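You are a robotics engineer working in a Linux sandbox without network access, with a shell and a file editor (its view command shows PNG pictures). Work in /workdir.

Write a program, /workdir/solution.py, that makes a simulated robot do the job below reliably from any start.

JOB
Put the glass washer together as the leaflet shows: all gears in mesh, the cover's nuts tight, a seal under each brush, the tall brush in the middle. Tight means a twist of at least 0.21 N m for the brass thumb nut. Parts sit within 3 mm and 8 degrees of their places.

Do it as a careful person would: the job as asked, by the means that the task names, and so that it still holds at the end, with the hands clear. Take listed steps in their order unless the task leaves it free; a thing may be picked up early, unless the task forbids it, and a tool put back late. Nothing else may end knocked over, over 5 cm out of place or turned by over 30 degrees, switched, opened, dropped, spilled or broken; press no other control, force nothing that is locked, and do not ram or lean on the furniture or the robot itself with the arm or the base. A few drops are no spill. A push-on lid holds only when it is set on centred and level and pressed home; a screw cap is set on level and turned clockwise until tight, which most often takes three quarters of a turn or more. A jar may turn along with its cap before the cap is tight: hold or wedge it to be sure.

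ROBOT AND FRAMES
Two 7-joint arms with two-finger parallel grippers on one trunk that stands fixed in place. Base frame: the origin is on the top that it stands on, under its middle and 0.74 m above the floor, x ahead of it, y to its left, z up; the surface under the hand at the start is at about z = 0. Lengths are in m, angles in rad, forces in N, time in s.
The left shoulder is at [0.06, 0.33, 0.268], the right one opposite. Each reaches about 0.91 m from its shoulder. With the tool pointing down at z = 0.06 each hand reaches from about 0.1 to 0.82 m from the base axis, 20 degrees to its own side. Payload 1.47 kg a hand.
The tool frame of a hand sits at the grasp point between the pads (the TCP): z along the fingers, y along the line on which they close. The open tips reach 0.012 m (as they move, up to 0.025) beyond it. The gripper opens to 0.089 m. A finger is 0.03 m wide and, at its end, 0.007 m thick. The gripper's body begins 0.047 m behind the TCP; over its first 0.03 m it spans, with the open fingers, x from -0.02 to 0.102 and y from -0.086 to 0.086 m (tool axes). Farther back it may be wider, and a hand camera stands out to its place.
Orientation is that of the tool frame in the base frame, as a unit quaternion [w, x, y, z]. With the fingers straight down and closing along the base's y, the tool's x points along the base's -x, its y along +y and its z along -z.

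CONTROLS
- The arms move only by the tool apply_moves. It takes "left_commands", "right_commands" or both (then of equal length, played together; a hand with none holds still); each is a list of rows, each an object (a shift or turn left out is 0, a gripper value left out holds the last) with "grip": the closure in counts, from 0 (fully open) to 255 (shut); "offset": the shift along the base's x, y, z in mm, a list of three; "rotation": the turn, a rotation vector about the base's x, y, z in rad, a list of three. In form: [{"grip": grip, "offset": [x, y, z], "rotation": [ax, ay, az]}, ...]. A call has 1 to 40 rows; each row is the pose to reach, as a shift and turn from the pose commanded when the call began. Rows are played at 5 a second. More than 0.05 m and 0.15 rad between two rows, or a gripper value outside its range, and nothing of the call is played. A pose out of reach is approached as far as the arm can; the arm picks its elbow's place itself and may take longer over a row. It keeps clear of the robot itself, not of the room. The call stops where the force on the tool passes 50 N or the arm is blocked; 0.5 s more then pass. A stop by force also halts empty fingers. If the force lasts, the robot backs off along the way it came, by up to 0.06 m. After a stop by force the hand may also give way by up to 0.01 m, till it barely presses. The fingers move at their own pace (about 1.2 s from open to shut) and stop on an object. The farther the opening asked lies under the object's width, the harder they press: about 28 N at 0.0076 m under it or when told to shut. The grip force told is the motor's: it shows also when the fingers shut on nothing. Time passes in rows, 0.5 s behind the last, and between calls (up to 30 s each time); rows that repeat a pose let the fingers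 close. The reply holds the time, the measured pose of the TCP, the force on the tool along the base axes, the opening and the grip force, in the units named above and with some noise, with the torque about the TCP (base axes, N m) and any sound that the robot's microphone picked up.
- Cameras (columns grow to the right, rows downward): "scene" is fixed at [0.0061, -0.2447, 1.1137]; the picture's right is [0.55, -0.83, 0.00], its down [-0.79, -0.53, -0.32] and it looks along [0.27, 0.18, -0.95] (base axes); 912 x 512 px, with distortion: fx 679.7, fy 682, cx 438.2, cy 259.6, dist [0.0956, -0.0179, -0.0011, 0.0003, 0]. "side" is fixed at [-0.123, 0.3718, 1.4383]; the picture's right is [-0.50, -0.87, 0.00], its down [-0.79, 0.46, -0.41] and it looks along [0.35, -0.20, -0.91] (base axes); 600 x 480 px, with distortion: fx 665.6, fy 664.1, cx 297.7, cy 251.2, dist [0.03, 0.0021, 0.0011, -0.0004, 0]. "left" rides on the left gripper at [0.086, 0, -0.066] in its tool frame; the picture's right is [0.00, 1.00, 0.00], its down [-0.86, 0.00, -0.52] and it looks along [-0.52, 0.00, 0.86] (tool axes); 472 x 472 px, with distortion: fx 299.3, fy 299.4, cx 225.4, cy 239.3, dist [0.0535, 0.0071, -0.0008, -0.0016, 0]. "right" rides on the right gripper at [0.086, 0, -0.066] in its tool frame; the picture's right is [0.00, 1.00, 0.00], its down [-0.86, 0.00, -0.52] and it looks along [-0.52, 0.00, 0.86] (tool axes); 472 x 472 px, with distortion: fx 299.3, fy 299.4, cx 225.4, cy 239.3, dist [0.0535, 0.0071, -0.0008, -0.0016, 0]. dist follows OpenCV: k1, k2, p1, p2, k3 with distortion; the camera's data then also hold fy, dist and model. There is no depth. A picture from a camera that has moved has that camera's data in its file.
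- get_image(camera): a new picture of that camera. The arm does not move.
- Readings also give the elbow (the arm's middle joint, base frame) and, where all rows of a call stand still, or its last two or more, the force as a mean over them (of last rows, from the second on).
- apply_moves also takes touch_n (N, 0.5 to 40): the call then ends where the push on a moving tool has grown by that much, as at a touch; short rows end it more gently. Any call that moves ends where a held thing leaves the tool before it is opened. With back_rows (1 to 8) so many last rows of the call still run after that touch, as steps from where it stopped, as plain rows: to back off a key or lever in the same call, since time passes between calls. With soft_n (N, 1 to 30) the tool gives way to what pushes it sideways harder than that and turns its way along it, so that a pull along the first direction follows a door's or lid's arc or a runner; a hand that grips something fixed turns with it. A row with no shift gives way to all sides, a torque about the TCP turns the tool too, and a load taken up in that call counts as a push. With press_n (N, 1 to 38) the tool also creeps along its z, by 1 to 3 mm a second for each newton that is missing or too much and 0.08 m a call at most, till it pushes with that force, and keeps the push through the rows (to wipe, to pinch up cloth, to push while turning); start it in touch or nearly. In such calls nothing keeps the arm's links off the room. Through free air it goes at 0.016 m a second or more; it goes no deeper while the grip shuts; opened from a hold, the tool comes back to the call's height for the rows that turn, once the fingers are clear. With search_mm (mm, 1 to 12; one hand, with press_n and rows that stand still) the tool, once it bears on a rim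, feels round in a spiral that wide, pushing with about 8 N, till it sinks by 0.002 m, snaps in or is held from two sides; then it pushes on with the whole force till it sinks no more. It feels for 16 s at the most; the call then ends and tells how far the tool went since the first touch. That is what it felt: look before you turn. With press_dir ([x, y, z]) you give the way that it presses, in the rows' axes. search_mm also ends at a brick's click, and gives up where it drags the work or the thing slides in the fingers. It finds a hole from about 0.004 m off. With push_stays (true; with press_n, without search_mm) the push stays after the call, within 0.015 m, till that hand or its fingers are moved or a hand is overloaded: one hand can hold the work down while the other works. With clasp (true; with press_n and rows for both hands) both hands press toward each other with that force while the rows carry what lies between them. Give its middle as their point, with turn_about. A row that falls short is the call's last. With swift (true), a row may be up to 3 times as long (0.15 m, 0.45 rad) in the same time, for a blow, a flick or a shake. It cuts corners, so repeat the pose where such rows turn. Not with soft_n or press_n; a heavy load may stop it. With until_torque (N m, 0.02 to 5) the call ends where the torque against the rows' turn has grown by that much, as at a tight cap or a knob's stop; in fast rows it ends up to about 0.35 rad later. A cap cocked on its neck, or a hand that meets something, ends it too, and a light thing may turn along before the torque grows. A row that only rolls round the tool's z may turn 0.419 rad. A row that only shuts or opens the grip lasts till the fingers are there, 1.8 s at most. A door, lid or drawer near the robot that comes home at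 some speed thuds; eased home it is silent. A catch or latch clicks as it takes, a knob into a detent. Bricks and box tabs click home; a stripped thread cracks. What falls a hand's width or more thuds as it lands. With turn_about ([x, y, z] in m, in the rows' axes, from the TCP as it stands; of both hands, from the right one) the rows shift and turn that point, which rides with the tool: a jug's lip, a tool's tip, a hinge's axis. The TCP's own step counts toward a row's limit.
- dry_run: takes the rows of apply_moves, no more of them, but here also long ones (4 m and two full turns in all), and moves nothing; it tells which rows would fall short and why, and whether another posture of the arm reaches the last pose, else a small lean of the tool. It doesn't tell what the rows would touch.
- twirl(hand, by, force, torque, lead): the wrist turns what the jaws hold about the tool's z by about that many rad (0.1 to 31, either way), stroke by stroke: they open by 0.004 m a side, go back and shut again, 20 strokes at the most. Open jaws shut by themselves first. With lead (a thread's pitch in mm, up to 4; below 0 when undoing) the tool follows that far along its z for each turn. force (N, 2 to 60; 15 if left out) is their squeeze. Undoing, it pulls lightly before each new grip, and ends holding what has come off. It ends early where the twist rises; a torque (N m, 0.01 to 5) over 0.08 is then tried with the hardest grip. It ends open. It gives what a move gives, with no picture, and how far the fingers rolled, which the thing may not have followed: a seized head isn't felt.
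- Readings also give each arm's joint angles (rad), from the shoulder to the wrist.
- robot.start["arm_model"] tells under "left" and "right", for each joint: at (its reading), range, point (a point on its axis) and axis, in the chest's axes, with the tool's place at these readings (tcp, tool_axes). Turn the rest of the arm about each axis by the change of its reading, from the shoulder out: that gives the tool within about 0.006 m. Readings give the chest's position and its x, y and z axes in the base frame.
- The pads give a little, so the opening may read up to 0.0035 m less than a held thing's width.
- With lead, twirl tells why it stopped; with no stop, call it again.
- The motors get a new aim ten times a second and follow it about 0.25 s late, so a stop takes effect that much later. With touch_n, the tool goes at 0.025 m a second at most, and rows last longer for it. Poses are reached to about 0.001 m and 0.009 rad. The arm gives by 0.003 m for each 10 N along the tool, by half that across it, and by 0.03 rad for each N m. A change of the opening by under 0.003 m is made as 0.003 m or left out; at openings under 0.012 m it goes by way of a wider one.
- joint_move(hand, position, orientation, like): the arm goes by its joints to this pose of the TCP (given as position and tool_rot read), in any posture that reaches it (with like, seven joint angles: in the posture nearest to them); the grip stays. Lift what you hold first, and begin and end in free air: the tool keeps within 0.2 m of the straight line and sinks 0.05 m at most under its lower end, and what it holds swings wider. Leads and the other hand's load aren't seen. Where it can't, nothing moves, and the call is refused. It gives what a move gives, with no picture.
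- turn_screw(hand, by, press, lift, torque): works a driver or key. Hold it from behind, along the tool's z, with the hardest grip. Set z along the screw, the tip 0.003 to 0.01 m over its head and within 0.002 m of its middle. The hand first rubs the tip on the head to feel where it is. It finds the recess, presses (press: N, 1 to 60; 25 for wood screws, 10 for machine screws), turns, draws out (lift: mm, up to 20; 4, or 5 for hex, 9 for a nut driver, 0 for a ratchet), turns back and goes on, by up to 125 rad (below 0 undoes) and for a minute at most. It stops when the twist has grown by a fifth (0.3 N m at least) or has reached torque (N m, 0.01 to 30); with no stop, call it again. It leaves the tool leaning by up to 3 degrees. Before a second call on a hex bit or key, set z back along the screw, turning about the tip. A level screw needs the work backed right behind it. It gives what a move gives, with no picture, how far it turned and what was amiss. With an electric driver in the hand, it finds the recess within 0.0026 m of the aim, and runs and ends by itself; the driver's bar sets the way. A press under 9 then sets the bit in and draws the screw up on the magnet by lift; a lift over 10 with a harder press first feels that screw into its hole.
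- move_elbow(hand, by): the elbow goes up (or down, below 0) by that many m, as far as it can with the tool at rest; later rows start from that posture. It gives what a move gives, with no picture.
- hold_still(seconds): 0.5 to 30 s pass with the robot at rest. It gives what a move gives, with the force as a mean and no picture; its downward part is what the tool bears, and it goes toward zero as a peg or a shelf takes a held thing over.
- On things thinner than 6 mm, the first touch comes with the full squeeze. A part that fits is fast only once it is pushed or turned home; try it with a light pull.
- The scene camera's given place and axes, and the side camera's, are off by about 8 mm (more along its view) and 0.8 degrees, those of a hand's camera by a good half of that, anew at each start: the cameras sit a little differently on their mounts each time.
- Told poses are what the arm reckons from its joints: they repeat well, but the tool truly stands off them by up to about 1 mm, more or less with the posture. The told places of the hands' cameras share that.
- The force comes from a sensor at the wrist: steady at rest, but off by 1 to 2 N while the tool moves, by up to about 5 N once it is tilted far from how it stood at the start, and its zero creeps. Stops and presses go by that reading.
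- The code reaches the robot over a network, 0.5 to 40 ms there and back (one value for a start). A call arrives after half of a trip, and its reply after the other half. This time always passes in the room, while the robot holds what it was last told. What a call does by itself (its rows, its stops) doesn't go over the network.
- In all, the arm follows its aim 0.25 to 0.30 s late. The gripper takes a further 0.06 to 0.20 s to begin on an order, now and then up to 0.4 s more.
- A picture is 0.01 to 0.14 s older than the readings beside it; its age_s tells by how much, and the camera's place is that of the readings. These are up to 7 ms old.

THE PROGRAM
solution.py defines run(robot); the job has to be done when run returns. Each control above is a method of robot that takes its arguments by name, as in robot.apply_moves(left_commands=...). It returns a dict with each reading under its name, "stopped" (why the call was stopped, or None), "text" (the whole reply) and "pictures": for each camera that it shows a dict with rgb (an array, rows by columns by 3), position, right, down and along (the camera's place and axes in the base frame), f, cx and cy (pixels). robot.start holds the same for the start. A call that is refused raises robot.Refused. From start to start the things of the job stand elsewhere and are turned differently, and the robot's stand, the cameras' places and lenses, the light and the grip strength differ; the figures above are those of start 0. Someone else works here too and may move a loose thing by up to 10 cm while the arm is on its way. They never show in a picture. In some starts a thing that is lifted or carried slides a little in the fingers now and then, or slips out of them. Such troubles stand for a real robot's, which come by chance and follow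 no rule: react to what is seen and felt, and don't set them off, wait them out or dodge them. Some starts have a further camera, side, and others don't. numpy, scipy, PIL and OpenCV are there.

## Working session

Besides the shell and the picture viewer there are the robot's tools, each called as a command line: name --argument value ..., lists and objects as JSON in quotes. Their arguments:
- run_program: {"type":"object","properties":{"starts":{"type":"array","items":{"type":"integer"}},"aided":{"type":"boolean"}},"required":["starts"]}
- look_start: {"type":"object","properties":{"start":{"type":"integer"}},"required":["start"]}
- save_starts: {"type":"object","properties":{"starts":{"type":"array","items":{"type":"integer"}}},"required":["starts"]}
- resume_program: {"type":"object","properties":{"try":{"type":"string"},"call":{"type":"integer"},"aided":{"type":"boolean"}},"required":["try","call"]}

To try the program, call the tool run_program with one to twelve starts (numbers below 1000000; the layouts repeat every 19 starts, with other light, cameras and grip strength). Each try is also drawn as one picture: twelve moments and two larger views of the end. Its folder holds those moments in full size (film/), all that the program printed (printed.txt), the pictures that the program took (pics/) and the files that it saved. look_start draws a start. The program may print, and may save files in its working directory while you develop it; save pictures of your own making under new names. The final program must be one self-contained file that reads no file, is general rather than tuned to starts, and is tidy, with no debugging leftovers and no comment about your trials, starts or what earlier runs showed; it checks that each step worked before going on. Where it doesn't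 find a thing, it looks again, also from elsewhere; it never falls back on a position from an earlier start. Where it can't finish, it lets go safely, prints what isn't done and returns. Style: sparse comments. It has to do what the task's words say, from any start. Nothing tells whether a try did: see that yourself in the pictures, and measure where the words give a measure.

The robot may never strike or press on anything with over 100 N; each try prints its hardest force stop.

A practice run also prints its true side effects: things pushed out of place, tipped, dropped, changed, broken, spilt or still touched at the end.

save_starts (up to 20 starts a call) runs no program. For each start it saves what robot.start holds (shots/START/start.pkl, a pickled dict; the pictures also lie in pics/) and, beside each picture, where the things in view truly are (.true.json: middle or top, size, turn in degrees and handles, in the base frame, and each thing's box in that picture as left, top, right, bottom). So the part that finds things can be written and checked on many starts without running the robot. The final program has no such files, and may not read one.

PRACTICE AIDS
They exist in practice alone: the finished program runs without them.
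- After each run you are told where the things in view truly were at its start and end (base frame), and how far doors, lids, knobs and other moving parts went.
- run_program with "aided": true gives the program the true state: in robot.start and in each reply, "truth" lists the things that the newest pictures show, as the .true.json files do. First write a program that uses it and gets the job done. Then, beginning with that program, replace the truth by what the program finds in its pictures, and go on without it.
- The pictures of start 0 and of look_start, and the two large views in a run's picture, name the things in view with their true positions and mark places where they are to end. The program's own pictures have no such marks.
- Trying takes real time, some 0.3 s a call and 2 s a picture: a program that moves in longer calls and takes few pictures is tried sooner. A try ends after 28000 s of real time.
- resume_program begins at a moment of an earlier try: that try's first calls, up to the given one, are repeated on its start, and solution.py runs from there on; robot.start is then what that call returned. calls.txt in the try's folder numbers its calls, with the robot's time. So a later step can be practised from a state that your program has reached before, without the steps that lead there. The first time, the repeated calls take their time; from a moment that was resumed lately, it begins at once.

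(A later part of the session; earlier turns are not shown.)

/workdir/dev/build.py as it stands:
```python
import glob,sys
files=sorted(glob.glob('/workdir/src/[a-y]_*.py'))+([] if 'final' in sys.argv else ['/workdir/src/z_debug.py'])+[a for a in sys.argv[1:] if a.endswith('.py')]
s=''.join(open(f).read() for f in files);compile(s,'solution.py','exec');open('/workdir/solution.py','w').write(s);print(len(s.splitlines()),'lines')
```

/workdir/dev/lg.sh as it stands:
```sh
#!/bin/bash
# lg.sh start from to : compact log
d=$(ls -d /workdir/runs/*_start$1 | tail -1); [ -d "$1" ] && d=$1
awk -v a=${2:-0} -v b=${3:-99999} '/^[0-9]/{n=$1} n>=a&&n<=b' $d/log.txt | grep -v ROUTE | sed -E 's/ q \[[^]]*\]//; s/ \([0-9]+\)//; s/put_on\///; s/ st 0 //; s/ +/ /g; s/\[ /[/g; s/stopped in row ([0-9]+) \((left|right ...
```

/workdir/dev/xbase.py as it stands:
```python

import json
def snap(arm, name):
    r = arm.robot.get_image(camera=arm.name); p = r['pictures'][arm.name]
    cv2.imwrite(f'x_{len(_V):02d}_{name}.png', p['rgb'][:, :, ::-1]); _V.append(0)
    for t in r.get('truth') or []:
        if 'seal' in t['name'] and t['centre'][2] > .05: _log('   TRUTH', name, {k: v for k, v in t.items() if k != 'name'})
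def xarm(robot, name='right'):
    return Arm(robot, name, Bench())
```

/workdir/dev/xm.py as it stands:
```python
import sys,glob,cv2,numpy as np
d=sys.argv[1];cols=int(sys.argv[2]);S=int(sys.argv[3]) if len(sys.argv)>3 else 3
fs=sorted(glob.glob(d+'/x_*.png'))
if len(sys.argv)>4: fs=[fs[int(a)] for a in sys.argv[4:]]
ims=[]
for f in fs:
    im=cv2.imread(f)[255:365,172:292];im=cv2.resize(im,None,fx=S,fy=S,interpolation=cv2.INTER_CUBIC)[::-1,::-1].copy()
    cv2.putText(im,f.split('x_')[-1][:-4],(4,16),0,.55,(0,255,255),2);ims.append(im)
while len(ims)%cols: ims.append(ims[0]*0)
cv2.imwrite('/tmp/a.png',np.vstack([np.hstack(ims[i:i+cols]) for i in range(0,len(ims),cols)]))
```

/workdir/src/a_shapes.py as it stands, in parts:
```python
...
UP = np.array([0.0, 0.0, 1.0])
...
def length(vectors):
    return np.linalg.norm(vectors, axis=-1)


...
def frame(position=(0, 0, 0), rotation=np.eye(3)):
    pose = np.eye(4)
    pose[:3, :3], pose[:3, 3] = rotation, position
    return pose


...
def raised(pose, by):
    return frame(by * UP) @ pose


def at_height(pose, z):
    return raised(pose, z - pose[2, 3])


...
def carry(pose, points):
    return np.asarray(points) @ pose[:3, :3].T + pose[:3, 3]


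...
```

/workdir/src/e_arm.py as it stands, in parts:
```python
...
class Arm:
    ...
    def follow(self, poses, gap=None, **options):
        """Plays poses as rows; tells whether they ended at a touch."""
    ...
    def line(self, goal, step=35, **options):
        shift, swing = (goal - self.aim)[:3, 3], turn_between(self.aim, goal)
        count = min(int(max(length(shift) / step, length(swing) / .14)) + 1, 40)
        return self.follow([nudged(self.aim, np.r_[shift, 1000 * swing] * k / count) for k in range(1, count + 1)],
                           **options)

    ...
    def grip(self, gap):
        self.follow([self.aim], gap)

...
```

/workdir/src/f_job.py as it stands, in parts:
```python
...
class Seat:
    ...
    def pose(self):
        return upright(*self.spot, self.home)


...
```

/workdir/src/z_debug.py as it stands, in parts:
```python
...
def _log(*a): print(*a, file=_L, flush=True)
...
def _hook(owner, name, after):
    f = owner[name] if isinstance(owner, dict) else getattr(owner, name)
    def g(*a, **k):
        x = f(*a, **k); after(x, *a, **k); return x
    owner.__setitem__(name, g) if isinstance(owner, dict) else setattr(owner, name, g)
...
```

View /tmp/a.png

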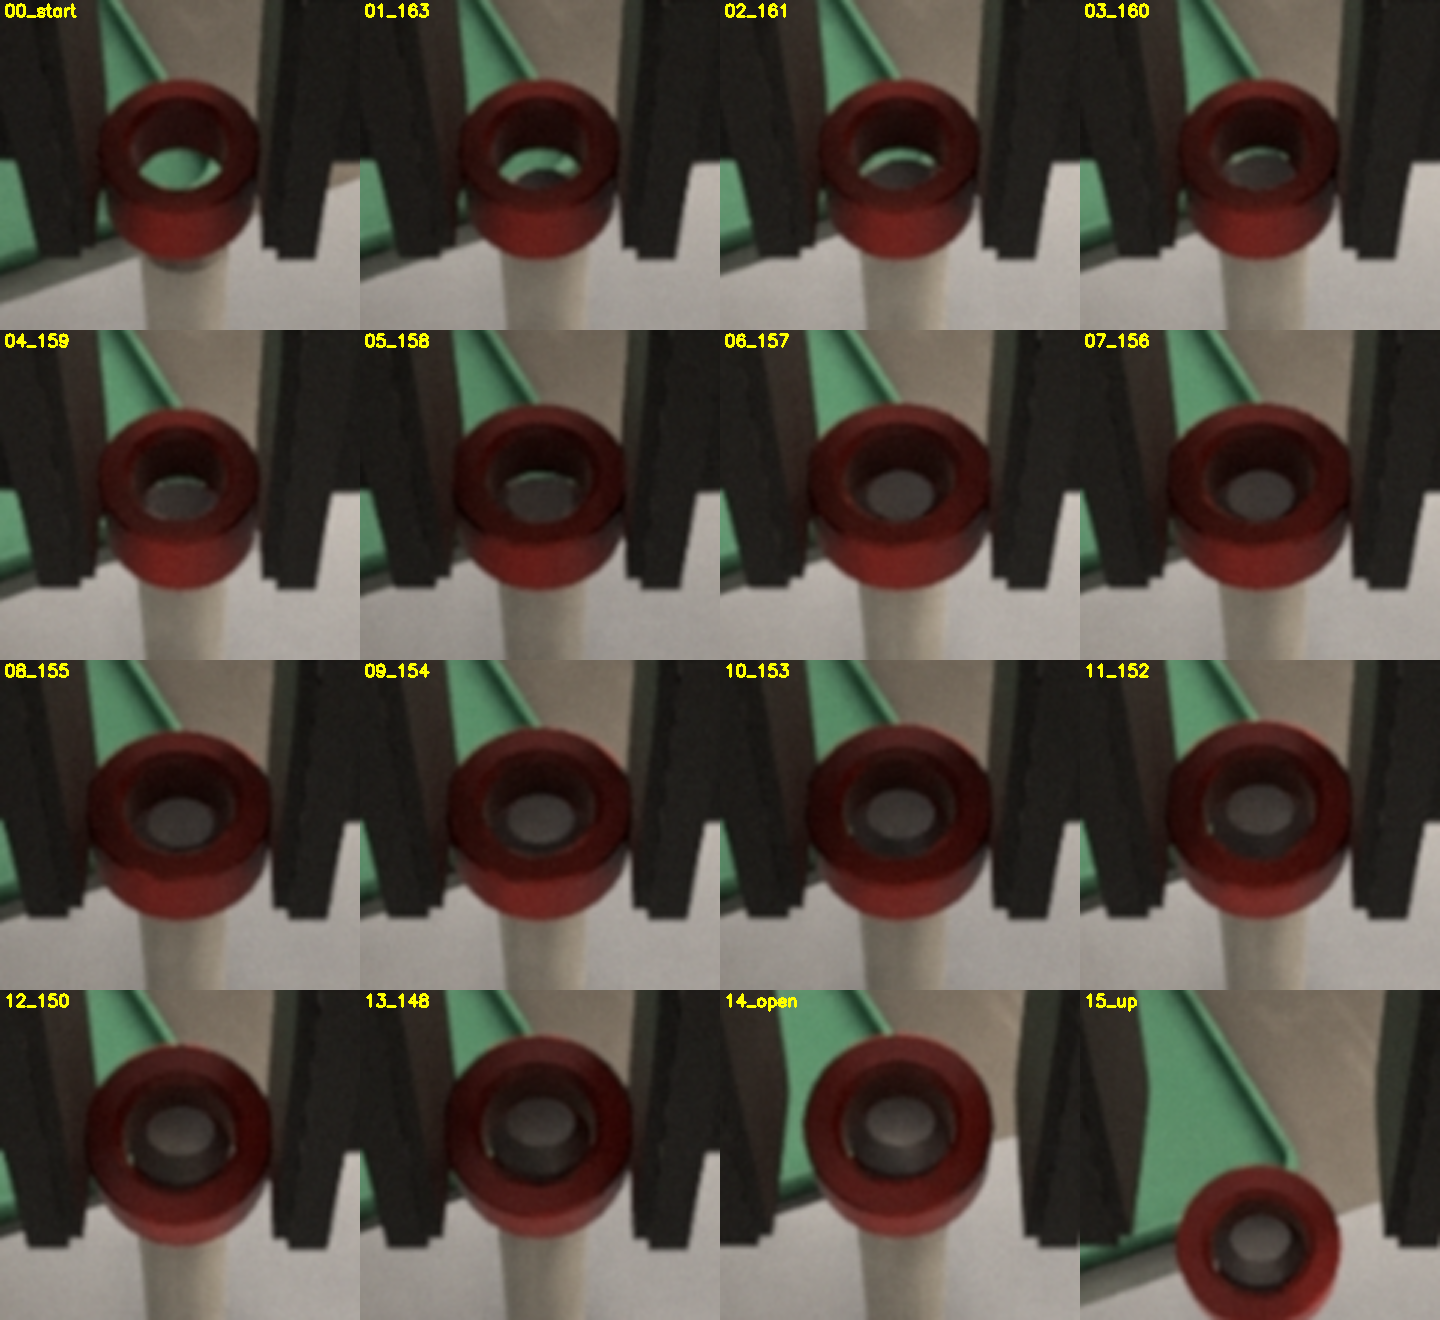

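```bash
cd /workdir
cat >> dev/xbase.py <<'EOF'
def tru(arm):
    r = arm.robot.get_image(camera=arm.name)
    for t in r.get('truth') or []:
        if 'seal' in t['name'] and t['centre'][2] > .05: _log('   TRUTH', t['centre'], 'tilt', t['tilt'], t['foot_top_z'])
def bear(arm, xy, z, force, step=1.5, gain=1, show=False):
    for _ in range(40):
        e = np.r_[xy - carry(arm.pose, (0, 0, 25))[:2], 0] * gain
        arm.line(frame(e - step * UP) @ arm.aim)
        if show: tru(arm)
        if arm.pose[2, 3] < z or arm.force[2] > force: break
EOF
cat > dev/x2.py <<'EOF'

def _run(robot):
    arm = xarm(robot); start = arm.aim; xy = start[:2, 3]
    arm.line(at_height(start, 157), 3); tru(arm)
    arm.grip(32); tru(arm)
    arm.line(at_height(start, 173)); arm.grip(8); arm.line(at_height(start, 167))
    bear(arm, xy, 160.3, 35, show=True); snap(arm, 'flat')
    arm.line(at_height(start, 165)); arm.grip(16); arm.line(at_height(start, 161))
    bear(arm, xy, 140, 35, 3); snap(arm, 'fork')
EOF
python dev/build.py dev/xbase.py dev/x2.py
```

```text
1406 lines
```

resume_program --try "013_start53" --call 281 --aided true

```text
start 53: the program ran to its end; ended at 471 s after 39 calls; force stops 0; side effects: gw seal3 is still touched; picture: runs/015_start53/film.png
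truly, at the start (base frame, m): glass washer base middle [0.233, 0.019, 0.044], turned -176.0 degrees; gear cover middle [0.36, 0.308, 0.016], turned -95.0 degrees; orange drive pinion middle [0.29, -0.371, 0.013], turned -86.0 degrees; white brush gear middle [0.188, -0.191, 0.048], turned -86.0 degrees; shaft seal middle [0.347, -0.164, 0.01], turned -86.0 degrees; short brush middle [0.165, 0.419, 0.06], turned 84.0 degrees; white brush gear middle [0.194, -0.284, 0.048], turned -86.0 degrees; shaft seal middle [0.351, -0.219, 0.01], turned -86.0 degrees; short brush middle [0.201, 0.322, 0.06], turned -95.0 degrees; white brush gear middle [0.138, -0.483, 0.043], turned -62.0 degrees; shaft seal middle [0.354, -0.273, 0.01], turned -86.0 degrees; short brush middle [0.193, 0.23, 0.06], turned -95.0 degrees; white brush gear middle [0.278, -0.185, 0.048], turned -86.0 degrees; shaft seal middle [0.358, -0.328, 0.01], turned -86.0 degrees; short brush middle [0.418, -0.169, 0.06], turned -86.0 degrees; white brush gear middle [0.284, -0.278, 0.048], turned -86.0 degrees
truly, at the end (base frame, m): glass washer base middle [0.233, 0.019, 0.044], turned -176.0 degrees; gear cover middle [0.234, 0.018, 0.079], turned -176.0 degrees; orange drive pinion middle [0.29, -0.371, 0.013], turned -86.0 degrees; white brush gear middle [0.272, 0.062, 0.093], turned -56.0 degrees; shaft seal middle [0.347, -0.164, 0.01], turned -86.0 degrees; short brush middle [0.165, 0.419, 0.06], turned 84.0 degrees; white brush gear middle [0.233, 0.018, 0.093], turned -44.0 degrees; shaft seal middle [0.351, -0.219, 0.01], turned -86.0 degrees; short brush middle [0.201, 0.322, 0.06], turned -95.0 degrees; white brush gear middle [0.195, -0.025, 0.093], turned -112.0 degrees; shaft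 seal middle [0.354, -0.273, 0.01], turned -86.0 degrees; short brush middle [0.193, 0.23, 0.06], turned -95.0 degrees; white brush gear middle [0.19, 0.057, 0.093], turned -56.0 degrees; shaft seal middle [0.195, -0.025, 0.109], turned -24.0 degrees; short brush middle [0.418, -0.169, 0.06], turned -86.0 degrees; white brush gear middle [0.277, -0.02, 0.093], turned 4.0 degrees
sim 471 s, real 108 s, cpu 1 s
```

```bash
cd /workdir; cat > dev/ll.sh <<'EOF'
#!/bin/bash
/workdir/dev/lg.sh $(ls -d /workdir/runs/* | tail -1) "$@" 2>/dev/null | sed -E "s/'size': \[[^]]*\], //; s/'//g" | awk '/^ TRUTH/{printf "%s", $0; next}{printf "\n%s", $0}'; echo
EOF
chmod +x dev/ll.sh; dev/ll.sh
```

```text
1 450.8 r [195.3 -23.4 158.4] h68.7/0.1 gap 23.6 g 6.9 F [0.7 1.1 3. ] M 0.000  TRUTH [0.195, -0.024, 0.136] tilt 8 [0.129, 0.143]
2 452.0 r grip [194.9 -23.8 156.5] h68.7/0.1 gap 31.6 g 0.0 F [0.3 1. 0.2] M 0.000  TRUTH [0.195, -0.024, 0.136] tilt 8 [0.129, 0.143]
3 452.8 r [194.8 -24.4 172.7] h68.7/0.2 gap 31.6 g 0.0 F [-0.1 0.5 0.1] M 0.000 
4 453.9 r grip [194.9 -24.4 172.7] h68.7/0.2 gap 7.2 g 0.0 F [0. 0.7 0.2] M 0.000 
5 454.7 r [195. -24.1 167.2] h68.7/0.1 gap 7.2 g 0.1 F [0.1 0.7 0.3] M 0.000 
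6 455.5 r [195.4 -23.5 166.4] h68.7/0.2 gap 7.2 g 0.0 F [0. -0.2 4.6] M 0.000  TRUTH [0.195, -0.024, 0.136] tilt 6 [0.129, 0.142]
7 456.3 r [194.8 -24.4 164.9] h68.7/0.2 gap 7.2 g 0.3 F [0. 0.1 4. ] M 0.000  TRUTH [0.195, -0.024, 0.135] tilt 1 [0.13, 0.14]
8 457.1 r [195.2 -24.3 164.8] h68.7/-0.0 gap 7.2 g 0.0 F [-3.6 -2.3 8.8] M 0.010  TRUTH [0.196, -0.024, 0.135] tilt 0 [0.13, 0.14]
9 457.9 r [195.4 -24. 164.2] h68.6/-0.1 gap 7.2 g 0.1 F [-2.8 -3.6 9.9] M -0.010  TRUTH [0.196, -0.024, 0.134] tilt 0 [0.129, 0.139]
10 458.7 r [195.2 -24.2 163.2] h68.7/-0.1 gap 7.2 g 0.6 F [-4.6 -4.1 11.6] M 0.010  TRUTH [0.196, -0.024, 0.133] tilt 0 [0.128, 0.138]
11 459.5 r [195.3 -24.1 163.1] h68.7/-0.1 gap 7.2 g 0.5 F [-5.4 -4.7 13.6] M 0.000  TRUTH [0.196, -0.024, 0.133] tilt 0 [0.128, 0.138]
12 460.3 r [195.7 -24. 161.8] h68.7/-0.2 gap 7.2 g 0.8 F [-6.4 -6.3 15.9] M 0.000  TRUTH [0.196, -0.024, 0.132] tilt 1 [0.127, 0.137]
13 461.1 r [195.7 -24. 160.8] h68.7/-0.2 gap 7.2 g 0.4 F [-6.2 -6.3 15.5] M 0.000  TRUTH [0.196, -0.024, 0.131] tilt 1 [0.125, 0.136]
14 461.9 r [195.4 -23.9 159.8] h68.6/-0.2 gap 7.2 g 0.0 F [-4.5 -7.5 16.6] M -0.010  TRUTH [0.196, -0.024, 0.13] tilt 0 [0.125, 0.135] TRUTH flat {centre: [0.196, -0.024, 0.13], yaw: -24.0, tilt: 0, foot_top_z: [0.125, 0.135]}
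15 462.7 r [195.1 -24.3 164.7] h68.6/0.1 gap 7.2 g 0.1 F [0.4 1.1 0.5] M -0.010 
16 463.7 r grip [195.1 -24.3 164.6] h68.6/0.1 gap 16.0 g 0.0 F [0.3 1.1 0.4] M -0.010 
17 464.4 r [195.2 -24.1 160.8] h68.6/0.1 gap 16.0 g 0.0 F [0.3 1. 0.2] M 0.000 
18 465.2 r [195.5 -23.7 159.5] h68.6/0.2 gap 16.0 g 0.0 F [0. 0. 4.] M 0.000 
19 466.0 r [195.4 -23.6 159.4] h68.7/0.3 gap 16.0 g 0.0 F [-0.7 -2.2 10.6] M 0.000 
20 466.8 r [195.7 -23.4 158.6] h68.7/0.2 gap 16.0 g 0.8 F [-1.5 -3.9 13.9] M 0.000 
21 467.5 r [195.5 -23.5 154.7] h68.6/0.4 gap 16.0 g 0.1 F [0. -1.2 10.5] M 0.000 
22 468.3 r [195.4 -24. 151.6] h68.6/0.6 gap 16.0 g 0.1 F [0.1 0.6 9.1] M -0.010 
23 469.1 r [195.4 -24. 148. ] h68.6/0.7 gap 16.0 g 0.0 F [-0.3 1.8 9. ] M 0.000 
24 469.8 r [194.8 -24. 144.9] h68.6/0.6 gap 16.0 g 0.4 F [1. 1.6 9.1] M 0.000 
25 470.6 r [195.1 -24.6 141.9] h68.6/0.6 gap 16.0 g 0.2 F [0.2 1.7 9.2] M 0.000 
26 471.4 r [195.7 -24.4 139.4] h68.6/0.6 gap 16.0 g 0.1 F [-0.9 1.2 9.7] M 0.000  TRUTH fork {centre: [0.195, -0.025, 0.109], yaw: -24.0, tilt: 0, foot_top_z: [0.104, 0.114]}
PRINT sim 471 s, real 108 s, cpu 1 s
```

```bash
cd /workdir && cat > dev/x3.py <<'EOF'

def _run(robot):
    arm = xarm(robot); start = arm.aim; xy = start[:2, 3]
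    arm.line(at_height(start, 143), 3); tru(arm)
    arm.grip(32); tru(arm)
    arm.line(at_height(start, 173)); arm.grip(8); arm.line(at_height(start, 167))
    bear(arm, xy, 160.3, 35, show=True); snap(arm, 'flat')
    arm.line(at_height(start, 173)); arm.grip(34); arm.line(at_height(start, 153))
    arm.grip(20); tru(arm)
    for z in range(155, 166, 2):
        arm.line(at_height(start, z)); tru(arm)
    snap(arm, 'off')
EOF
python dev/build.py dev/xbase.py dev/x3.py
```

```text
1409 lines
```

resume_program --try "013_start53" --call 281 --aided true

```text
start 53: the program ran to its end; ended at 476 s after 50 calls; force stops 0; side effects: gw seal3 is still touched; picture: runs/016_start53/film.png
truly, at the start (base frame, m): glass washer base middle [0.233, 0.019, 0.044], turned -176.0 degrees; gear cover middle [0.36, 0.308, 0.016], turned -95.0 degrees; orange drive pinion middle [0.29, -0.371, 0.013], turned -86.0 degrees; white brush gear middle [0.188, -0.191, 0.048], turned -86.0 degrees; shaft seal middle [0.347, -0.164, 0.01], turned -86.0 degrees; short brush middle [0.165, 0.419, 0.06], turned 84.0 degrees; white brush gear middle [0.194, -0.284, 0.048], turned -86.0 degrees; shaft seal middle [0.351, -0.219, 0.01], turned -86.0 degrees; short brush middle [0.201, 0.322, 0.06], turned -95.0 degrees; white brush gear middle [0.138, -0.483, 0.043], turned -62.0 degrees; shaft seal middle [0.354, -0.273, 0.01], turned -86.0 degrees; short brush middle [0.193, 0.23, 0.06], turned -95.0 degrees; white brush gear middle [0.278, -0.185, 0.048], turned -86.0 degrees; shaft seal middle [0.358, -0.328, 0.01], turned -86.0 degrees; short brush middle [0.418, -0.169, 0.06], turned -86.0 degrees; white brush gear middle [0.284, -0.278, 0.048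], turned -86.0 degrees
truly, at the end (base frame, m): glass washer base middle [0.233, 0.019, 0.044], turned -176.0 degrees; gear cover middle [0.234, 0.018, 0.079], turned -176.0 degrees; orange drive pinion middle [0.29, -0.371, 0.013], turned -86.0 degrees; white brush gear middle [0.272, 0.062, 0.093], turned -56.0 degrees; shaft seal middle [0.347, -0.164, 0.01], turned -86.0 degrees; short brush middle [0.165, 0.419, 0.06], turned 84.0 degrees; white brush gear middle [0.233, 0.018, 0.093], turned -44.0 degrees; shaft seal middle [0.351, -0.219, 0.01], turned -86.0 degrees; short brush middle [0.201, 0.322, 0.06], turned -95.0 degrees; white brush gear middle [0.195, -0.025, 0.099], turned -112.0 degrees; shaft seal middle [0.354, -0.273, 0.01], turned -86.0 degrees; short brush middle [0.193, 0.23, 0.06], turned -95.0 degrees; white brush gear middle [0.19, 0.057, 0.093], turned -56.0 degrees; shaft seal middle [0.195, -0.023, 0.148], turned -22.0 degrees; short brush middle [0.418, -0.169, 0.06], turned -86.0 degrees; white brush gear middle [0.277, -0.02, 0.093], turned 4.0 degrees
sim 476 s, real 125 s, cpu 1 s
```

```bash
cd /workdir; dev/ll.sh
```

```text
1 451.8 r [195.9 -21.8 149.5] h68.7/0.5 gap 24.8 g 12.4 F [0.4 -0.7 12.7] M 0.010  TRUTH [0.196, -0.023, 0.135] tilt 14 [0.127, 0.143]
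2 453.8 r grip [195.7 -22.1 149.4] h68.7/0.5 gap 32.0 g 0.1 F [0.4 0.8 0.3] M 0.000  TRUTH [0.195, -0.023, 0.135] tilt 15 [0.127, 0.143]
3 454.7 r [194.8 -23.6 172.8] h68.7/0.0 gap 32.0 g 0.0 F [-0.1 0.7 0.1] M 0.000 
4 456.1 r grip [194.8 -23.6 172.7] h68.7/0.0 gap 8.0 g 0.0 F [0.1 0.7 0.1] M 0.000 
5 456.9 r [194.8 -23.7 167.4] h68.7/0.0 gap 8.0 g 0.0 F [-0.3 0.5 2. ] M -0.010 
6 457.6 r [195.3 -23.8 167.2] h68.7/0.0 gap 8.0 g 0.4 F [-1.6 0.1 4.8] M -0.010  TRUTH [0.196, -0.023, 0.135] tilt 14 [0.127, 0.143]
7 458.4 r [195.5 -23.8 167.3] h68.7/0.0 gap 8.4 g 0.3 F [-3.2 -0.6 7.4] M -0.010  TRUTH [0.196, -0.023, 0.135] tilt 14 [0.127, 0.143]
8 459.2 r [195.5 -23.9 167.2] h68.7/0.1 gap 8.4 g 0.3 F [-3.6 -0.8 10.7] M 0.000  TRUTH [0.196, -0.023, 0.135] tilt 14 [0.127, 0.143]
9 460.0 r [195.5 -23.9 167.2] h68.7/0.1 gap 8.4 g 0.7 F [-3.9 -1.7 12.8] M 0.000  TRUTH [0.196, -0.023, 0.135] tilt 14 [0.127, 0.143]
10 460.8 r [195.5 -23.8 167.1] h68.7/0.1 gap 8.4 g 0.2 F [-4.7 -3.6 17.3] M 0.000  TRUTH [0.196, -0.023, 0.135] tilt 14 [0.127, 0.143]
11 461.6 r [195.6 -23.7 167.1] h68.7/-0.0 gap 8.4 g 0.6 F [-5.2 -4.8 19.6] M -0.010  TRUTH [0.196, -0.023, 0.135] tilt 14 [0.127, 0.143]
12 462.4 r [195.5 -23.8 167.1] h68.7/0.1 gap 8.4 g 0.6 F [-5. -5.1 23. ] M 0.000  TRUTH [0.196, -0.023, 0.135] tilt 14 [0.127, 0.143]
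13 463.2 r [195.7 -23.8 167.1] h68.7/0.1 gap 8.4 g 0.6 F [-7.2 -4.8 25. ] M 0.000  TRUTH [0.196, -0.023, 0.135] tilt 14 [0.127, 0.143]
14 464.0 r [195.8 -23.8 167.1] h68.8/0.1 gap 8.4 g 1.3 F [-8.1 -6.6 29.3] M -0.010  TRUTH [0.196, -0.023, 0.135] tilt 14 [0.127, 0.143]
15 464.8 r [195.6 -23.8 167.1] h68.7/0.2 gap 8.4 g 0.6 F [-5.9 -7.4 30.9] M 0.000  TRUTH [0.196, -0.023, 0.135] tilt 14 [0.127, 0.143]
16 465.6 r [195.7 -23.8 167.1] h68.8/0.2 gap 8.4 g 0.4 F [-8.2 -8. 34.8] M 0.010  TRUTH [0.196, -0.023, 0.135] tilt 14 [0.127, 0.143]
17 466.4 r [195.7 -23.7 167.1] h68.8/0.2 gap 8.4 g 0.3 F [-8.7 -9. 37.1] M 0.000  TRUTH [0.196, -0.023, 0.135] tilt 14 [0.127, 0.143] TRUTH flat {centre: [0.196, -0.023, 0.135], yaw: -23.0, tilt: 14, foot_top_z: [0.127, 0.143]}
18 467.2 r [194.4 -24.5 172.9] h68.7/-0.1 gap 8.0 g 0.0 F [0.3 1.2 0.4] M 0.000 
19 468.4 r grip [194.5 -24.4 173. ] h68.7/-0.0 gap 34.0 g 0.1 F [0.2 0.9 0.3] M 0.000 
20 469.2 r [194.8 -24. 152.8] h68.7/-0.1 gap 34.0 g 0.1 F [0.2 0.9 0.4] M 0.000 
21 470.9 r grip [194.8 -24.1 152.6] h68.7/-0.1 gap 24.8 g 13.6 F [0.2 0.9 0.7] M 0.000  TRUTH [0.195, -0.023, 0.135] tilt 12 [0.128, 0.143]
22 471.7 r [194.5 -24.1 154.8] h68.7/-0.1 gap 24.8 g 13.6 F [0.3 0.9 0. ] M -0.010  TRUTH [0.195, -0.023, 0.137] tilt 12 [0.13, 0.145]
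23 472.5 r [194.8 -24.1 156.8] h68.7/-0.1 gap 24.8 g 13.1 F [0.4 1. -0.1] M -0.010  TRUTH [0.195, -0.023, 0.139] tilt 12 [0.132, 0.147]
24 473.3 r [194.8 -23.9 158.7] h68.7/-0.1 gap 24.8 g 13.4 F [0.2 1.2 -0.1] M -0.010  TRUTH [0.195, -0.023, 0.141] tilt 12 [0.133, 0.149]
25 474.1 r [194.6 -24.4 159.4] h68.7/-0.2 gap 24.8 g 13.7 F [0.2 0.6 -2.2] M -0.020  TRUTH [0.195, -0.024, 0.142] tilt 12 [0.134, 0.15]
26 475.0 r [194.7 -24.1 163. ] h68.7/-0.1 gap 24.8 g 13.4 F [0.3 1.1 0.3] M 0.000  TRUTH [0.195, -0.023, 0.145] tilt 12 [0.138, 0.153]
27 475.8 r [194.7 -24. 165. ] h68.7/-0.1 gap 24.8 g 13.4 F [0.2 1.2 0.2] M -0.010  TRUTH [0.195, -0.023, 0.148] tilt 12 [0.14, 0.155] TRUTH off {centre: [0.195, -0.023, 0.148], yaw: -22.0, tilt: 12, foot_top_z: [0.14, 0.155]}
PRINT sim 476 s, real 125 s, cpu 1 s
```

```bash
cd /workdir
cat > dev/x4.py <<'EOF'

def _run(robot):
    arm = xarm(robot); start = arm.aim
    def at(z, x=0, y=0): return at_height(start @ frame((x, y, 0)), z)
    for x, y in ((0, 0), (1.2, 0), (-1.2, 0), (0, 1.2), (2.2, 0)):
        _log('  OFFSET', x, y)
        arm.line(at(168, x, y)); arm.line(at(161, x, y), 3)
        arm.grip(32); tru(arm)
        arm.line(at(173)); arm.grip(8)
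        arm.follow([at(z, -max(166 - z, 0) * .4) for z in (168, 166, 165, 164, 163)]); tru(arm)
        arm.line(at(170)); arm.grip(32); arm.line(at(157.5)); arm.grip(21); arm.line(at(172), 5); tru(arm)
EOF
python dev/build.py dev/xbase.py dev/x4.py
```

```text
1408 lines
```

resume_program --try "013_start53" --call 281 --aided true

```text
start 53: the program ran to its end; ended at 511 s after 70 calls; force stops 0; side effects: gw seal3 is still touched; picture: runs/017_start53/film.png
truly, at the start (base frame, m): glass washer base middle [0.233, 0.019, 0.044], turned -176.0 degrees; gear cover middle [0.36, 0.308, 0.016], turned -95.0 degrees; orange drive pinion middle [0.29, -0.371, 0.013], turned -86.0 degrees; white brush gear middle [0.188, -0.191, 0.048], turned -86.0 degrees; shaft seal middle [0.347, -0.164, 0.01], turned -86.0 degrees; short brush middle [0.165, 0.419, 0.06], turned 84.0 degrees; white brush gear middle [0.194, -0.284, 0.048], turned -86.0 degrees; shaft seal middle [0.351, -0.219, 0.01], turned -86.0 degrees; short brush middle [0.201, 0.322, 0.06], turned -95.0 degrees; white brush gear middle [0.138, -0.483, 0.043], turned -62.0 degrees; shaft seal middle [0.354, -0.273, 0.01], turned -86.0 degrees; short brush middle [0.193, 0.23, 0.06], turned -95.0 degrees; white brush gear middle [0.278, -0.185, 0.048], turned -86.0 degrees; shaft seal middle [0.358, -0.328, 0.01], turned -86.0 degrees; short brush middle [0.418, -0.169, 0.06], turned -86.0 degrees; white brush gear middle [0.284, -0.278, 0.048], turned -86.0 degrees
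truly, at the end (base frame, m): glass washer base middle [0.233, 0.019, 0.044], turned -176.0 degrees; gear cover middle [0.234, 0.018, 0.079], turned -176.0 degrees; orange drive pinion middle [0.29, -0.371, 0.013], turned -86.0 degrees; white brush gear middle [0.272, 0.062, 0.093], turned -56.0 degrees; shaft seal middle [0.347, -0.164, 0.01], turned -86.0 degrees; short brush middle [0.165, 0.419, 0.06], turned 84.0 degrees; white brush gear middle [0.233, 0.018, 0.093], turned -44.0 degrees; shaft seal middle [0.351, -0.219, 0.01], turned -86.0 degrees; short brush middle [0.201, 0.322, 0.06], turned -95.0 degrees; white brush gear middle [0.195, -0.025, 0.093], turned -112.0 degrees; shaft seal middle [0.354, -0.273, 0.01], turned -86.0 degrees; short brush middle [0.193, 0.23, 0.06], turned -95.0 degrees; white brush gear middle [0.19, 0.057, 0.093], turned -56.0 degrees; shaft seal middle [0.196, -0.022, 0.148], turned -21.0 degrees; short brush middle [0.418, -0.169, 0.06], turned -86.0 degrees; white brush gear middle [0.277, -0.02, 0.093], turned 4.0 degrees
sim 511 s, real 177 s, cpu 1 s
```

```bash
cd /workdir; dev/ll.sh | grep -E "TRUTH|OFFSET"
```

```text
 OFFSET 0 0
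3 452.3 r grip [195.6 -23.7 160.9] h68.6/0.1 gap 32.4 g 0.2 F [0.3 0.6 0.3] M 0.000  TRUTH [0.195, -0.024, 0.137] tilt 8 [0.129, 0.144]
6 456.6 r [194.3 -24.8 164.4] h68.6/-0.1 gap 7.6 g 0.0 F [-0.5 -0.5 5.8] M 0.000  TRUTH [0.195, -0.024, 0.135] tilt 1 [0.129, 0.14]
11 461.9 r [195.2 -23.5 172.2] h68.6/-0.1 gap 24.8 g 9.7 F [0.4 1. 0.3] M -0.010  TRUTH [0.195, -0.024, 0.149] tilt 0 [0.144, 0.154]
 OFFSET 1.2 0
14 465.4 r grip [195.7 -22.5 161. ] h68.6/-0.1 gap 32.4 g 0.1 F [0.2 1. 0.5] M 0.000  TRUTH [0.196, -0.023, 0.136] tilt 9 [0.129, 0.143]
17 468.9 r [194.5 -24.5 165.9] h68.6/0.1 gap 6.8 g 0.5 F [0.5 0.2 6.1] M 0.000  TRUTH [0.195, -0.023, 0.136] tilt 5 [0.129, 0.142]
22 474.0 r [194.9 -23.9 172. ] h68.6/-0.1 gap 24.8 g 10.0 F [0.3 1.3 0.1] M -0.010  TRUTH [0.195, -0.024, 0.15] tilt 7 [0.144, 0.157]
 OFFSET -1.2 0
25 477.5 r grip [194.1 -25. 160.7] h68.6/-0.1 gap 32.4 g 0.0 F [0.3 1. 0.4] M 0.000  TRUTH [0.195, -0.024, 0.137] tilt 7 [0.13, 0.144]
28 481.2 r [194.8 -23.9 165.4] h68.6/0.1 gap 6.8 g 0.2 F [0.3 0.7 5. ] M -0.010  TRUTH [0.195, -0.024, 0.136] tilt 2 [0.13, 0.141]
33 486.7 r [195.1 -23.6 172.1] h68.6/-0.1 gap 24.8 g 9.7 F [0.3 1.1 0.1] M -0.010  TRUTH [0.195, -0.024, 0.15] tilt 2 [0.145, 0.156]
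 OFFSET 0 1.2
36 490.0 r grip [196.1 -24.2 160.3] h68.6/-0.2 gap 32.4 g 0.0 F [0.2 1.1 0.4] M -0.010  TRUTH [0.196, -0.025, 0.136] tilt 6 [0.129, 0.143]
39 493.7 r [194.6 -24.3 165.7] h68.6/0.1 gap 7.2 g 0.4 F [-0.1 0.2 5.9] M 0.000  TRUTH [0.196, -0.024, 0.136] tilt 2 [0.13, 0.141]
44 499.0 r [195.1 -23.8 172.2] h68.6/-0.1 gap 25.2 g 9.8 F [0.1 1. -0.1] M -0.010  TRUTH [0.195, -0.024, 0.151] tilt 4 [0.145, 0.158]
 OFFSET 2.2 0
47 501.9 r grip [195.2 -21.5 161.2] h68.6/-0.1 gap 31.6 g 0.2 F [0.2 1. 0.4] M 0.010  TRUTH [0.195, -0.022, 0.134] tilt 35 [0.12, 0.147]
50 505.5 r [195.3 -23.6 168.3] h68.5/0.2 gap 7.2 g 0.1 F [0.3 -1.2 11.4] M -0.010  TRUTH [0.195, -0.021, 0.133] tilt 36 [0.12, 0.147]
55 511.3 r [194.7 -24.1 171.8] h68.7/-0.1 gap 25.6 g 13.7 F [0.1 1. -0.1] M 0.000  TRUTH [0.196, -0.022, 0.148] tilt 35 [0.135, 0.162]
```

```bash
cd /workdir
cat > dev/x5.py <<'EOF'

def _rd(x, arm, r): arm.torque = np.array(r[arm.name + '_ft_torque'])
_hook(Arm, 'read', _rd)
def _run(robot):
    arm = xarm(robot); start = arm.aim
    def at(z, x=0, y=0): return at_height(start @ frame((x, y, 0)), z)
    def bear_down(z, force, step):
        while arm.pose[2, 3] > z and (push := arm.force - zero)[2] < force:
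            arm.line(frame(.25 * push * (1, 1, 0) - min(.3 * (force + 5 - push[2]), step) * UP) @ arm.aim, 3)
    for x, z in ((0, 152), (2.2, 161), (-2.8, 161), (1.6, 161)):
        _log('  OFFSET', x, z)
        arm.line(at(168, x)); arm.line(at(z, x), 1 if z < 160 else 3)
        arm.grip(32); tru(arm)
        arm.line(at(176)); arm.grip(8); zero, tz = arm.force, arm.torque
        arm.line(at(169)); bear_down(163.5, 15, 3); tru(arm)
        if arm.pose[2, 3] > 165:
            F, M = arm.force - zero, 1000 * (arm.torque - tz) - np.cross(-25 * UP, arm.force - zero)
            c = np.array([-M[1], M[0], 0]) / F[2]; _log('  OFFSET contact', c)
            for _ in range(6):
                arm.line(frame(2 * c / length(c)) @ arm.aim); tru(arm)
                if arm.pose[2, 3] < 165.3: break
        arm.line(raised(arm.pose, 1)); arm.line(at(176)); tru(arm); arm.grip(32); arm.line(at(157.5)); arm.grip(21); arm.line(at(178), 5); tru(arm)
EOF
python dev/build.py dev/xbase.py dev/x5.py
```

```text
1419 lines
```

resume_program --try "013_start53" --call 281 --aided true

```text
start 53: the program ran to its end; ended at 519 s after 80 calls; force stops 0; side effects: gw seal3 is still touched; picture: runs/018_start53/film.png
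truly, at the start (base frame, m): glass washer base middle [0.233, 0.019, 0.044], turned -176.0 degrees; gear cover middle [0.36, 0.308, 0.016], turned -95.0 degrees; orange drive pinion middle [0.29, -0.371, 0.013], turned -86.0 degrees; white brush gear middle [0.188, -0.191, 0.048], turned -86.0 degrees; shaft seal middle [0.347, -0.164, 0.01], turned -86.0 degrees; short brush middle [0.165, 0.419, 0.06], turned 84.0 degrees; white brush gear middle [0.194, -0.284, 0.048], turned -86.0 degrees; shaft seal middle [0.351, -0.219, 0.01], turned -86.0 degrees; short brush middle [0.201, 0.322, 0.06], turned -95.0 degrees; white brush gear middle [0.138, -0.483, 0.043], turned -62.0 degrees; shaft seal middle [0.354, -0.273, 0.01], turned -86.0 degrees; short brush middle [0.193, 0.23, 0.06], turned -95.0 degrees; white brush gear middle [0.278, -0.185, 0.048], turned -86.0 degrees; shaft seal middle [0.358, -0.328, 0.01], turned -86.0 degrees; short brush middle [0.418, -0.169, 0.06], turned -86.0 degrees; white brush gear middle [0.284, -0.278, 0.048], turned -86.0 degrees
truly, at the end (base frame, m): glass washer base middle [0.233, 0.019, 0.044], turned -176.0 degrees; gear cover middle [0.234, 0.018, 0.079], turned -176.0 degrees; orange drive pinion middle [0.29, -0.371, 0.013], turned -86.0 degrees; white brush gear middle [0.272, 0.062, 0.093], turned -56.0 degrees; shaft seal middle [0.347, -0.164, 0.01], turned -86.0 degrees; short brush middle [0.165, 0.419, 0.06], turned 84.0 degrees; white brush gear middle [0.233, 0.018, 0.093], turned -44.0 degrees; shaft seal middle [0.351, -0.219, 0.01], turned -86.0 degrees; short brush middle [0.201, 0.322, 0.06], turned -95.0 degrees; white brush gear middle [0.195, -0.025, 0.099], turned -112.0 degrees; shaft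 seal middle [0.354, -0.273, 0.01], turned -86.0 degrees; short brush middle [0.193, 0.23, 0.06], turned -95.0 degrees; white brush gear middle [0.19, 0.057, 0.093], turned -56.0 degrees; shaft seal middle [0.196, -0.024, 0.152], turned -21.0 degrees; short brush middle [0.418, -0.169, 0.06], turned -86.0 degrees; white brush gear middle [0.277, -0.02, 0.093], turned 4.0 degrees
sim 519 s, real 226 s, cpu 1 s
```

```bash
cd /workdir; dev/ll.sh | grep -E "TRUTH|OFFSET" | sed -E 's/ h68[^ ]*//; s/ M [-0-9.]+//'
```

```text
 OFFSET 0 152
3 455.3 r grip [195.6 -23.2 155.8] gap 32.4 g 0.1 F [0.2 0.9 0.4]  TRUTH [0.195, -0.024, 0.134] tilt 18 [0.126, 0.143]
10 462.0 r [195.2 -23.3 166.1] gap 8.8 g 0.1 F [-3. -2.5 16.1]  TRUTH [0.196, -0.023, 0.134] tilt 19 [0.125, 0.143]
 OFFSET contact [-1.42 -2.52 0. ]
11 462.8 r [194.1 -26.2 161.3] gap 8.8 g 0.3 F [-0.5 1.1 5.7]  TRUTH [0.195, -0.025, 0.131] tilt 0 [0.126, 0.136]
13 464.3 r [194.6 -23.6 176.1] gap 8.8 g 0.0 F [0.3 0.7 0.2]  TRUTH [0.195, -0.025, 0.131] tilt 0 [0.126, 0.136]
18 469.5 r [195.9 -24.1 178.1] gap 20.8 g 0.1 F [0.1 0.9 0.2]  TRUTH [0.195, -0.025, 0.132] tilt 2 [0.126, 0.137]
 OFFSET 2.2 161
21 472.6 r grip [195.6 -22.3 160.9] gap 31.6 g 0.0 F [0.3 1.1 0.3]  TRUTH [0.195, -0.025, 0.132] tilt 1 [0.126, 0.137]
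26 477.3 r [195.1 -24.1 162.5] gap 7.6 g 0.1 F [0.2 1.1 0.2]  TRUTH [0.195, -0.025, 0.132] tilt 1 [0.126, 0.137]
28 478.9 r [195.1 -24.5 175.6] gap 7.6 g 0.0 F [0.2 1.1 0.1]  TRUTH [0.195, -0.025, 0.132] tilt 1 [0.126, 0.137]
32 484.4 r [195.5 -24.1 176.7] gap 24.8 g 10.4 F [0.3 1.2 0.4]  TRUTH [0.195, -0.025, 0.151] tilt 0 [0.146, 0.156]
 OFFSET -2.8 161
35 487.7 r grip [194.6 -26.9 162.2] gap 32.4 g 0.1 F [0.1 1.1 0.6]  TRUTH [0.195, -0.027, 0.136] tilt 9 [0.129, 0.143]
41 493.6 r [195.6 -22.7 163.3] gap 8.8 g 0.2 F [-1.1 2.6 7.3]  TRUTH [0.195, -0.026, 0.133] tilt 1 [0.128, 0.138]
43 495.3 r [194.5 -24.7 174.9] gap 8.8 g 0.1 F [0.1 1. 0.2]  TRUTH [0.195, -0.026, 0.133] tilt 1 [0.128, 0.138]
47 501.0 r [195. -24. 177.8] gap 24.8 g 9.9 F [0.1 1. 0. ]  TRUTH [0.195, -0.025, 0.153] tilt 0 [0.148, 0.158]
 OFFSET 1.6 161
50 505.3 r grip [196. -23. 160.2] gap 32.4 g 0.0 F [0.2 0.9 0.4]  TRUTH [0.196, -0.024, 0.137] tilt 0 [0.132, 0.142]
57 512.5 r [194.3 -24.4 161.3] gap 8.4 g 0.1 F [-3. -2.1 9.8]  TRUTH [0.196, -0.024, 0.132] tilt 2 [0.126, 0.137]
59 514.1 r [195.3 -25.1 175.4] gap 8.0 g 0.1 F [0.3 1.2 0.2]  TRUTH [0.195, -0.025, 0.132] tilt 3 [0.126, 0.137]
63 518.8 r [195.3 -24.1 177.2] gap 24.8 g 9.9 F [0.1 0.9 0.1]  TRUTH [0.196, -0.024, 0.152] tilt 1 [0.147, 0.157]
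```

```bash
cd /workdir
cat > dev/sb.sh <<'EOF'
#!/bin/bash
# sb.sh start pattern before after
/workdir/dev/lg.sh $1 2>/dev/null | sed -E 's/ M [-0-9.]+//; s/fit\///; s/: the force on the tool changed.*//' | grep -B${3:-8} -A${4:-0} -E "PRINT.*($2)"
EOF
chmod +x dev/sb.sh; for s in 44 45; do echo == $s; dev/sb.sh $s "missed the seal" 5; done; echo == 43;  dev/sb.sh 43 "seal does not|seal is not" 12
```

```text
== 44
 MEASURE 365 seal slack 6 [396.71 -142.2 5. ] moved [-0.38 -0.26] -0.00 share 0.91
366 578.3 r take/settle [396.6 -142. 65.2] h29.9/0.0 gap 34.0 g 0.1 F [-0.5 0.1 0.4] {'stops so far': '1, the hardest at 56 N'}
367 580.2 r take/lower [396.5 -142. 31.9] h29.9/0.0 gap 34.0 g 0.1 F [0.2 -0.3 0.2] {'stops so far': '1, the hardest at 56 N'}
368 582.2 r take/grip [396.5 -142.1 32.1] h29.9/0.0 gap 22.1 g 0.5 F [0. -0.2 1.3]STOP1: the held thing left the tool; the commanded pose is now the measured 
369 583.4 r take/grip [396.6 -142.1 32.3] h29.9/0.0 gap 22.1 g 0.0 F [-0.1 -0.3 0.2] {'stops so far': '1, the hardest at 56 N'}
PRINT Setback: the fingers missed the seal
--
 MEASURE 378 seal slack 6 [397.33 -141.24 5. ] moved [-0.52 -0.36] -0.00 share 0.88
379 596.4 r take/settle [397.4 -140.9 65.5] h29.9/0.1 gap 34.0 g 0.1 F [-0.2 -0.2 -0.1] {'stops so far': '1, the hardest at 56 N'}
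380 598.3 r take/lower [397.8 -141. 32.1] h29.9/0.0 gap 34.0 g 0.1 F [-0.2 -0.2 0.2] {'stops so far': '1, the hardest at 56 N'}
381 600.0 r take/grip [397.9 -140.9 32.3] h29.9/0.0 gap 21.2 g 2.0 F [-0.3 -0.2 0.4]STOP1: the held thing left the tool; the commanded pose is now the measure
382 601.3 r take/grip [397. -141.2 31.6] h29.9/0.0 gap 22.5 g 0.2 F [0. 0.1 0.3] {'stops so far': '1, the hardest at 56 N'}
PRINT Setback: the fingers missed the seal
== 45
 MEASURE 285 seal slack 6 [446.13 -287.98 5. ] moved [0.23 -0.16] -0.00 share 0.93
286 462.2 r take/settle [446.6 -288. 65.4] h5.0/0.0 gap 34.5 g 0.1 F [-0.4 0.2 -0.4] 
287 464.2 r take/lower [446. -287.8 32.1] h5.0/0.0 gap 34.5 g 0.0 F [-0.2 0. -0.5] 
288 466.2 r take/grip [445.9 -287.8 32.6] h5.0/0.0 gap 23.7 g 1.4 F [-0.2 -0.1 -0.4]STOP1: the held thing left the tool; the commanded pose is now the measure
289 467.7 r take/grip [445.9 -287.9 31.6] h5.0/-0.1 gap 24.1 g 0.0 F [-0.1 0.1 -0.4] 
PRINT Setback: the fingers missed the seal
== 43
281 444.6 r insert/settle [307.3 -22.8 166.8] h55.4/13.7 gap 24.5 g 14.6 F [0.4 0. 0.8] 
282 445.3 r insert/settle [305.7 -23. 166.4] h55.4/13.7 gap 24.5 g 14.1 F [0.3 -0.3 0.7] 
283 446.1 r insert/settle [306.9 -23.2 166.3] h55.3/13.7 gap 24.5 g 14.7 F [0.3 -0.2 0.6] 
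284 448.6 r insert/lower [308. -21.3 148.9] h55.5/14.4 gap 24.5 g 13.6 F [-2.4 -2.8 16.8] 
285 450.3 r insert/rise [307. -23.7 180.1] h55.3/13.7 gap 24.1 g 13.4 F [0.5 0. 0.5] 
286 451.3 r insert [306.9 -23.6 179.8] h55.4/13.7 gap 24.1 g 13.0 F [0.4 -0.2 0.4] 
 HELD 287 seal [0.01 0.03 -2.21] [0. -0. -0.] share 0.65
 HELD 287 seal [-7.51 0.02 -2.87] [-0. -857. 0.] share 0.51
 MEASURE 287 shaft slack 3 [308.6 -20.19 0. ] moved [-0.41 -1.42] -0.00 share 0.58
288 452.3 r insert/settle [306.5 -23.9 164.1] h55.4/13.7 gap 24.1 g 12.5 F [0.3 -0.1 0.6] 
289 454.9 r insert/lower [307.5 -21.3 146.2] h55.6/14.4 gap 23.8 g 11.9 F [-1.9 -1.6 15.5] 
290 456.4 r insert/rise [306.3 -24. 178.4] h55.4/13.7 gap 23.0 g 11.4 F [0.1 0. 0.2] 
PRINT Setback: the seal does not go on
--
489 717.0 r take [416.9 -252.6 70.4] h-40.1/-0.1 gap 34.6 g 0.1 F [0.5 -0.2 0.3] {'stops so far': '2, the hardest at 61 N'}
 MEASURE 490 seal slack 6 [416.42 -252.62 5. ] moved [-0.1 -0.48] 0.00 share 0.91
491 717.8 r take/settle [416.6 -252.3 64.8] h-40.1/-0.1 gap 34.6 g 0.0 F [0.7 -0.2 0.8] {'stops so far': '2, the hardest at 61 N'}
492 719.8 r take/lower [416.7 -252.5 32.1] h-40.1/-0.1 gap 34.6 g 0.0 F [0.3 0. 0.6] {'stops so far': '2, the hardest at 61 N'}
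493 720.9 r take/grip [416.7 -252.5 32.5] h-40.1/-0.1 gap 20.2 g 9.8 F [0.4 0.1 0.9] {'stops so far': '2, the hardest at 61 N'}
494 721.8 r take/rise [416.2 -252.8 54.4] h-40.1/0.0 gap 19.4 g 0.0 F [0.5 -0.2 0.7]STOP3: the held thing left the tool; the commanded pose is now the measur
495 723.1 r take/rise [416.6 -252.9 77.3] h-40.1/0.0 gap 19.4 g 0.1 F [0.2 -0.3 0.4] {'stops so far': '2, the hardest at 61 N'}
496 724.3 r insert/travel [416.3 -252.2 130.6] h-40.1/0.0 gap 19.4 g 0.0 F [0.6 0. 0.5] {'stops so far': '2, the hardest at 61 N'}
497 725.8 r insert/travel [251.2 -119.3 193.1] h35.0/-0.1 gap 19.4 g 0.2 F [0.7 0. 0.7] {'stops so far': '2, the hardest at 61 N'}
498 726.8 r insert [251.3 -119.3 193. ] h35.0/-0.1 gap 19.4 g 0.0 F [0.4 -0.2 0.2] {'stops so far': '2, the hardest at 61 N'}
 HELD 499 seal [-0. -0. -12.27] [-0. -0. -0.] share 0.36
 HELD 499 seal [-6.25 -0.06 -15.27] [-0. -469. 0.] share 0.37
PRINT Setback: the seal is not in the hand as it should be
```

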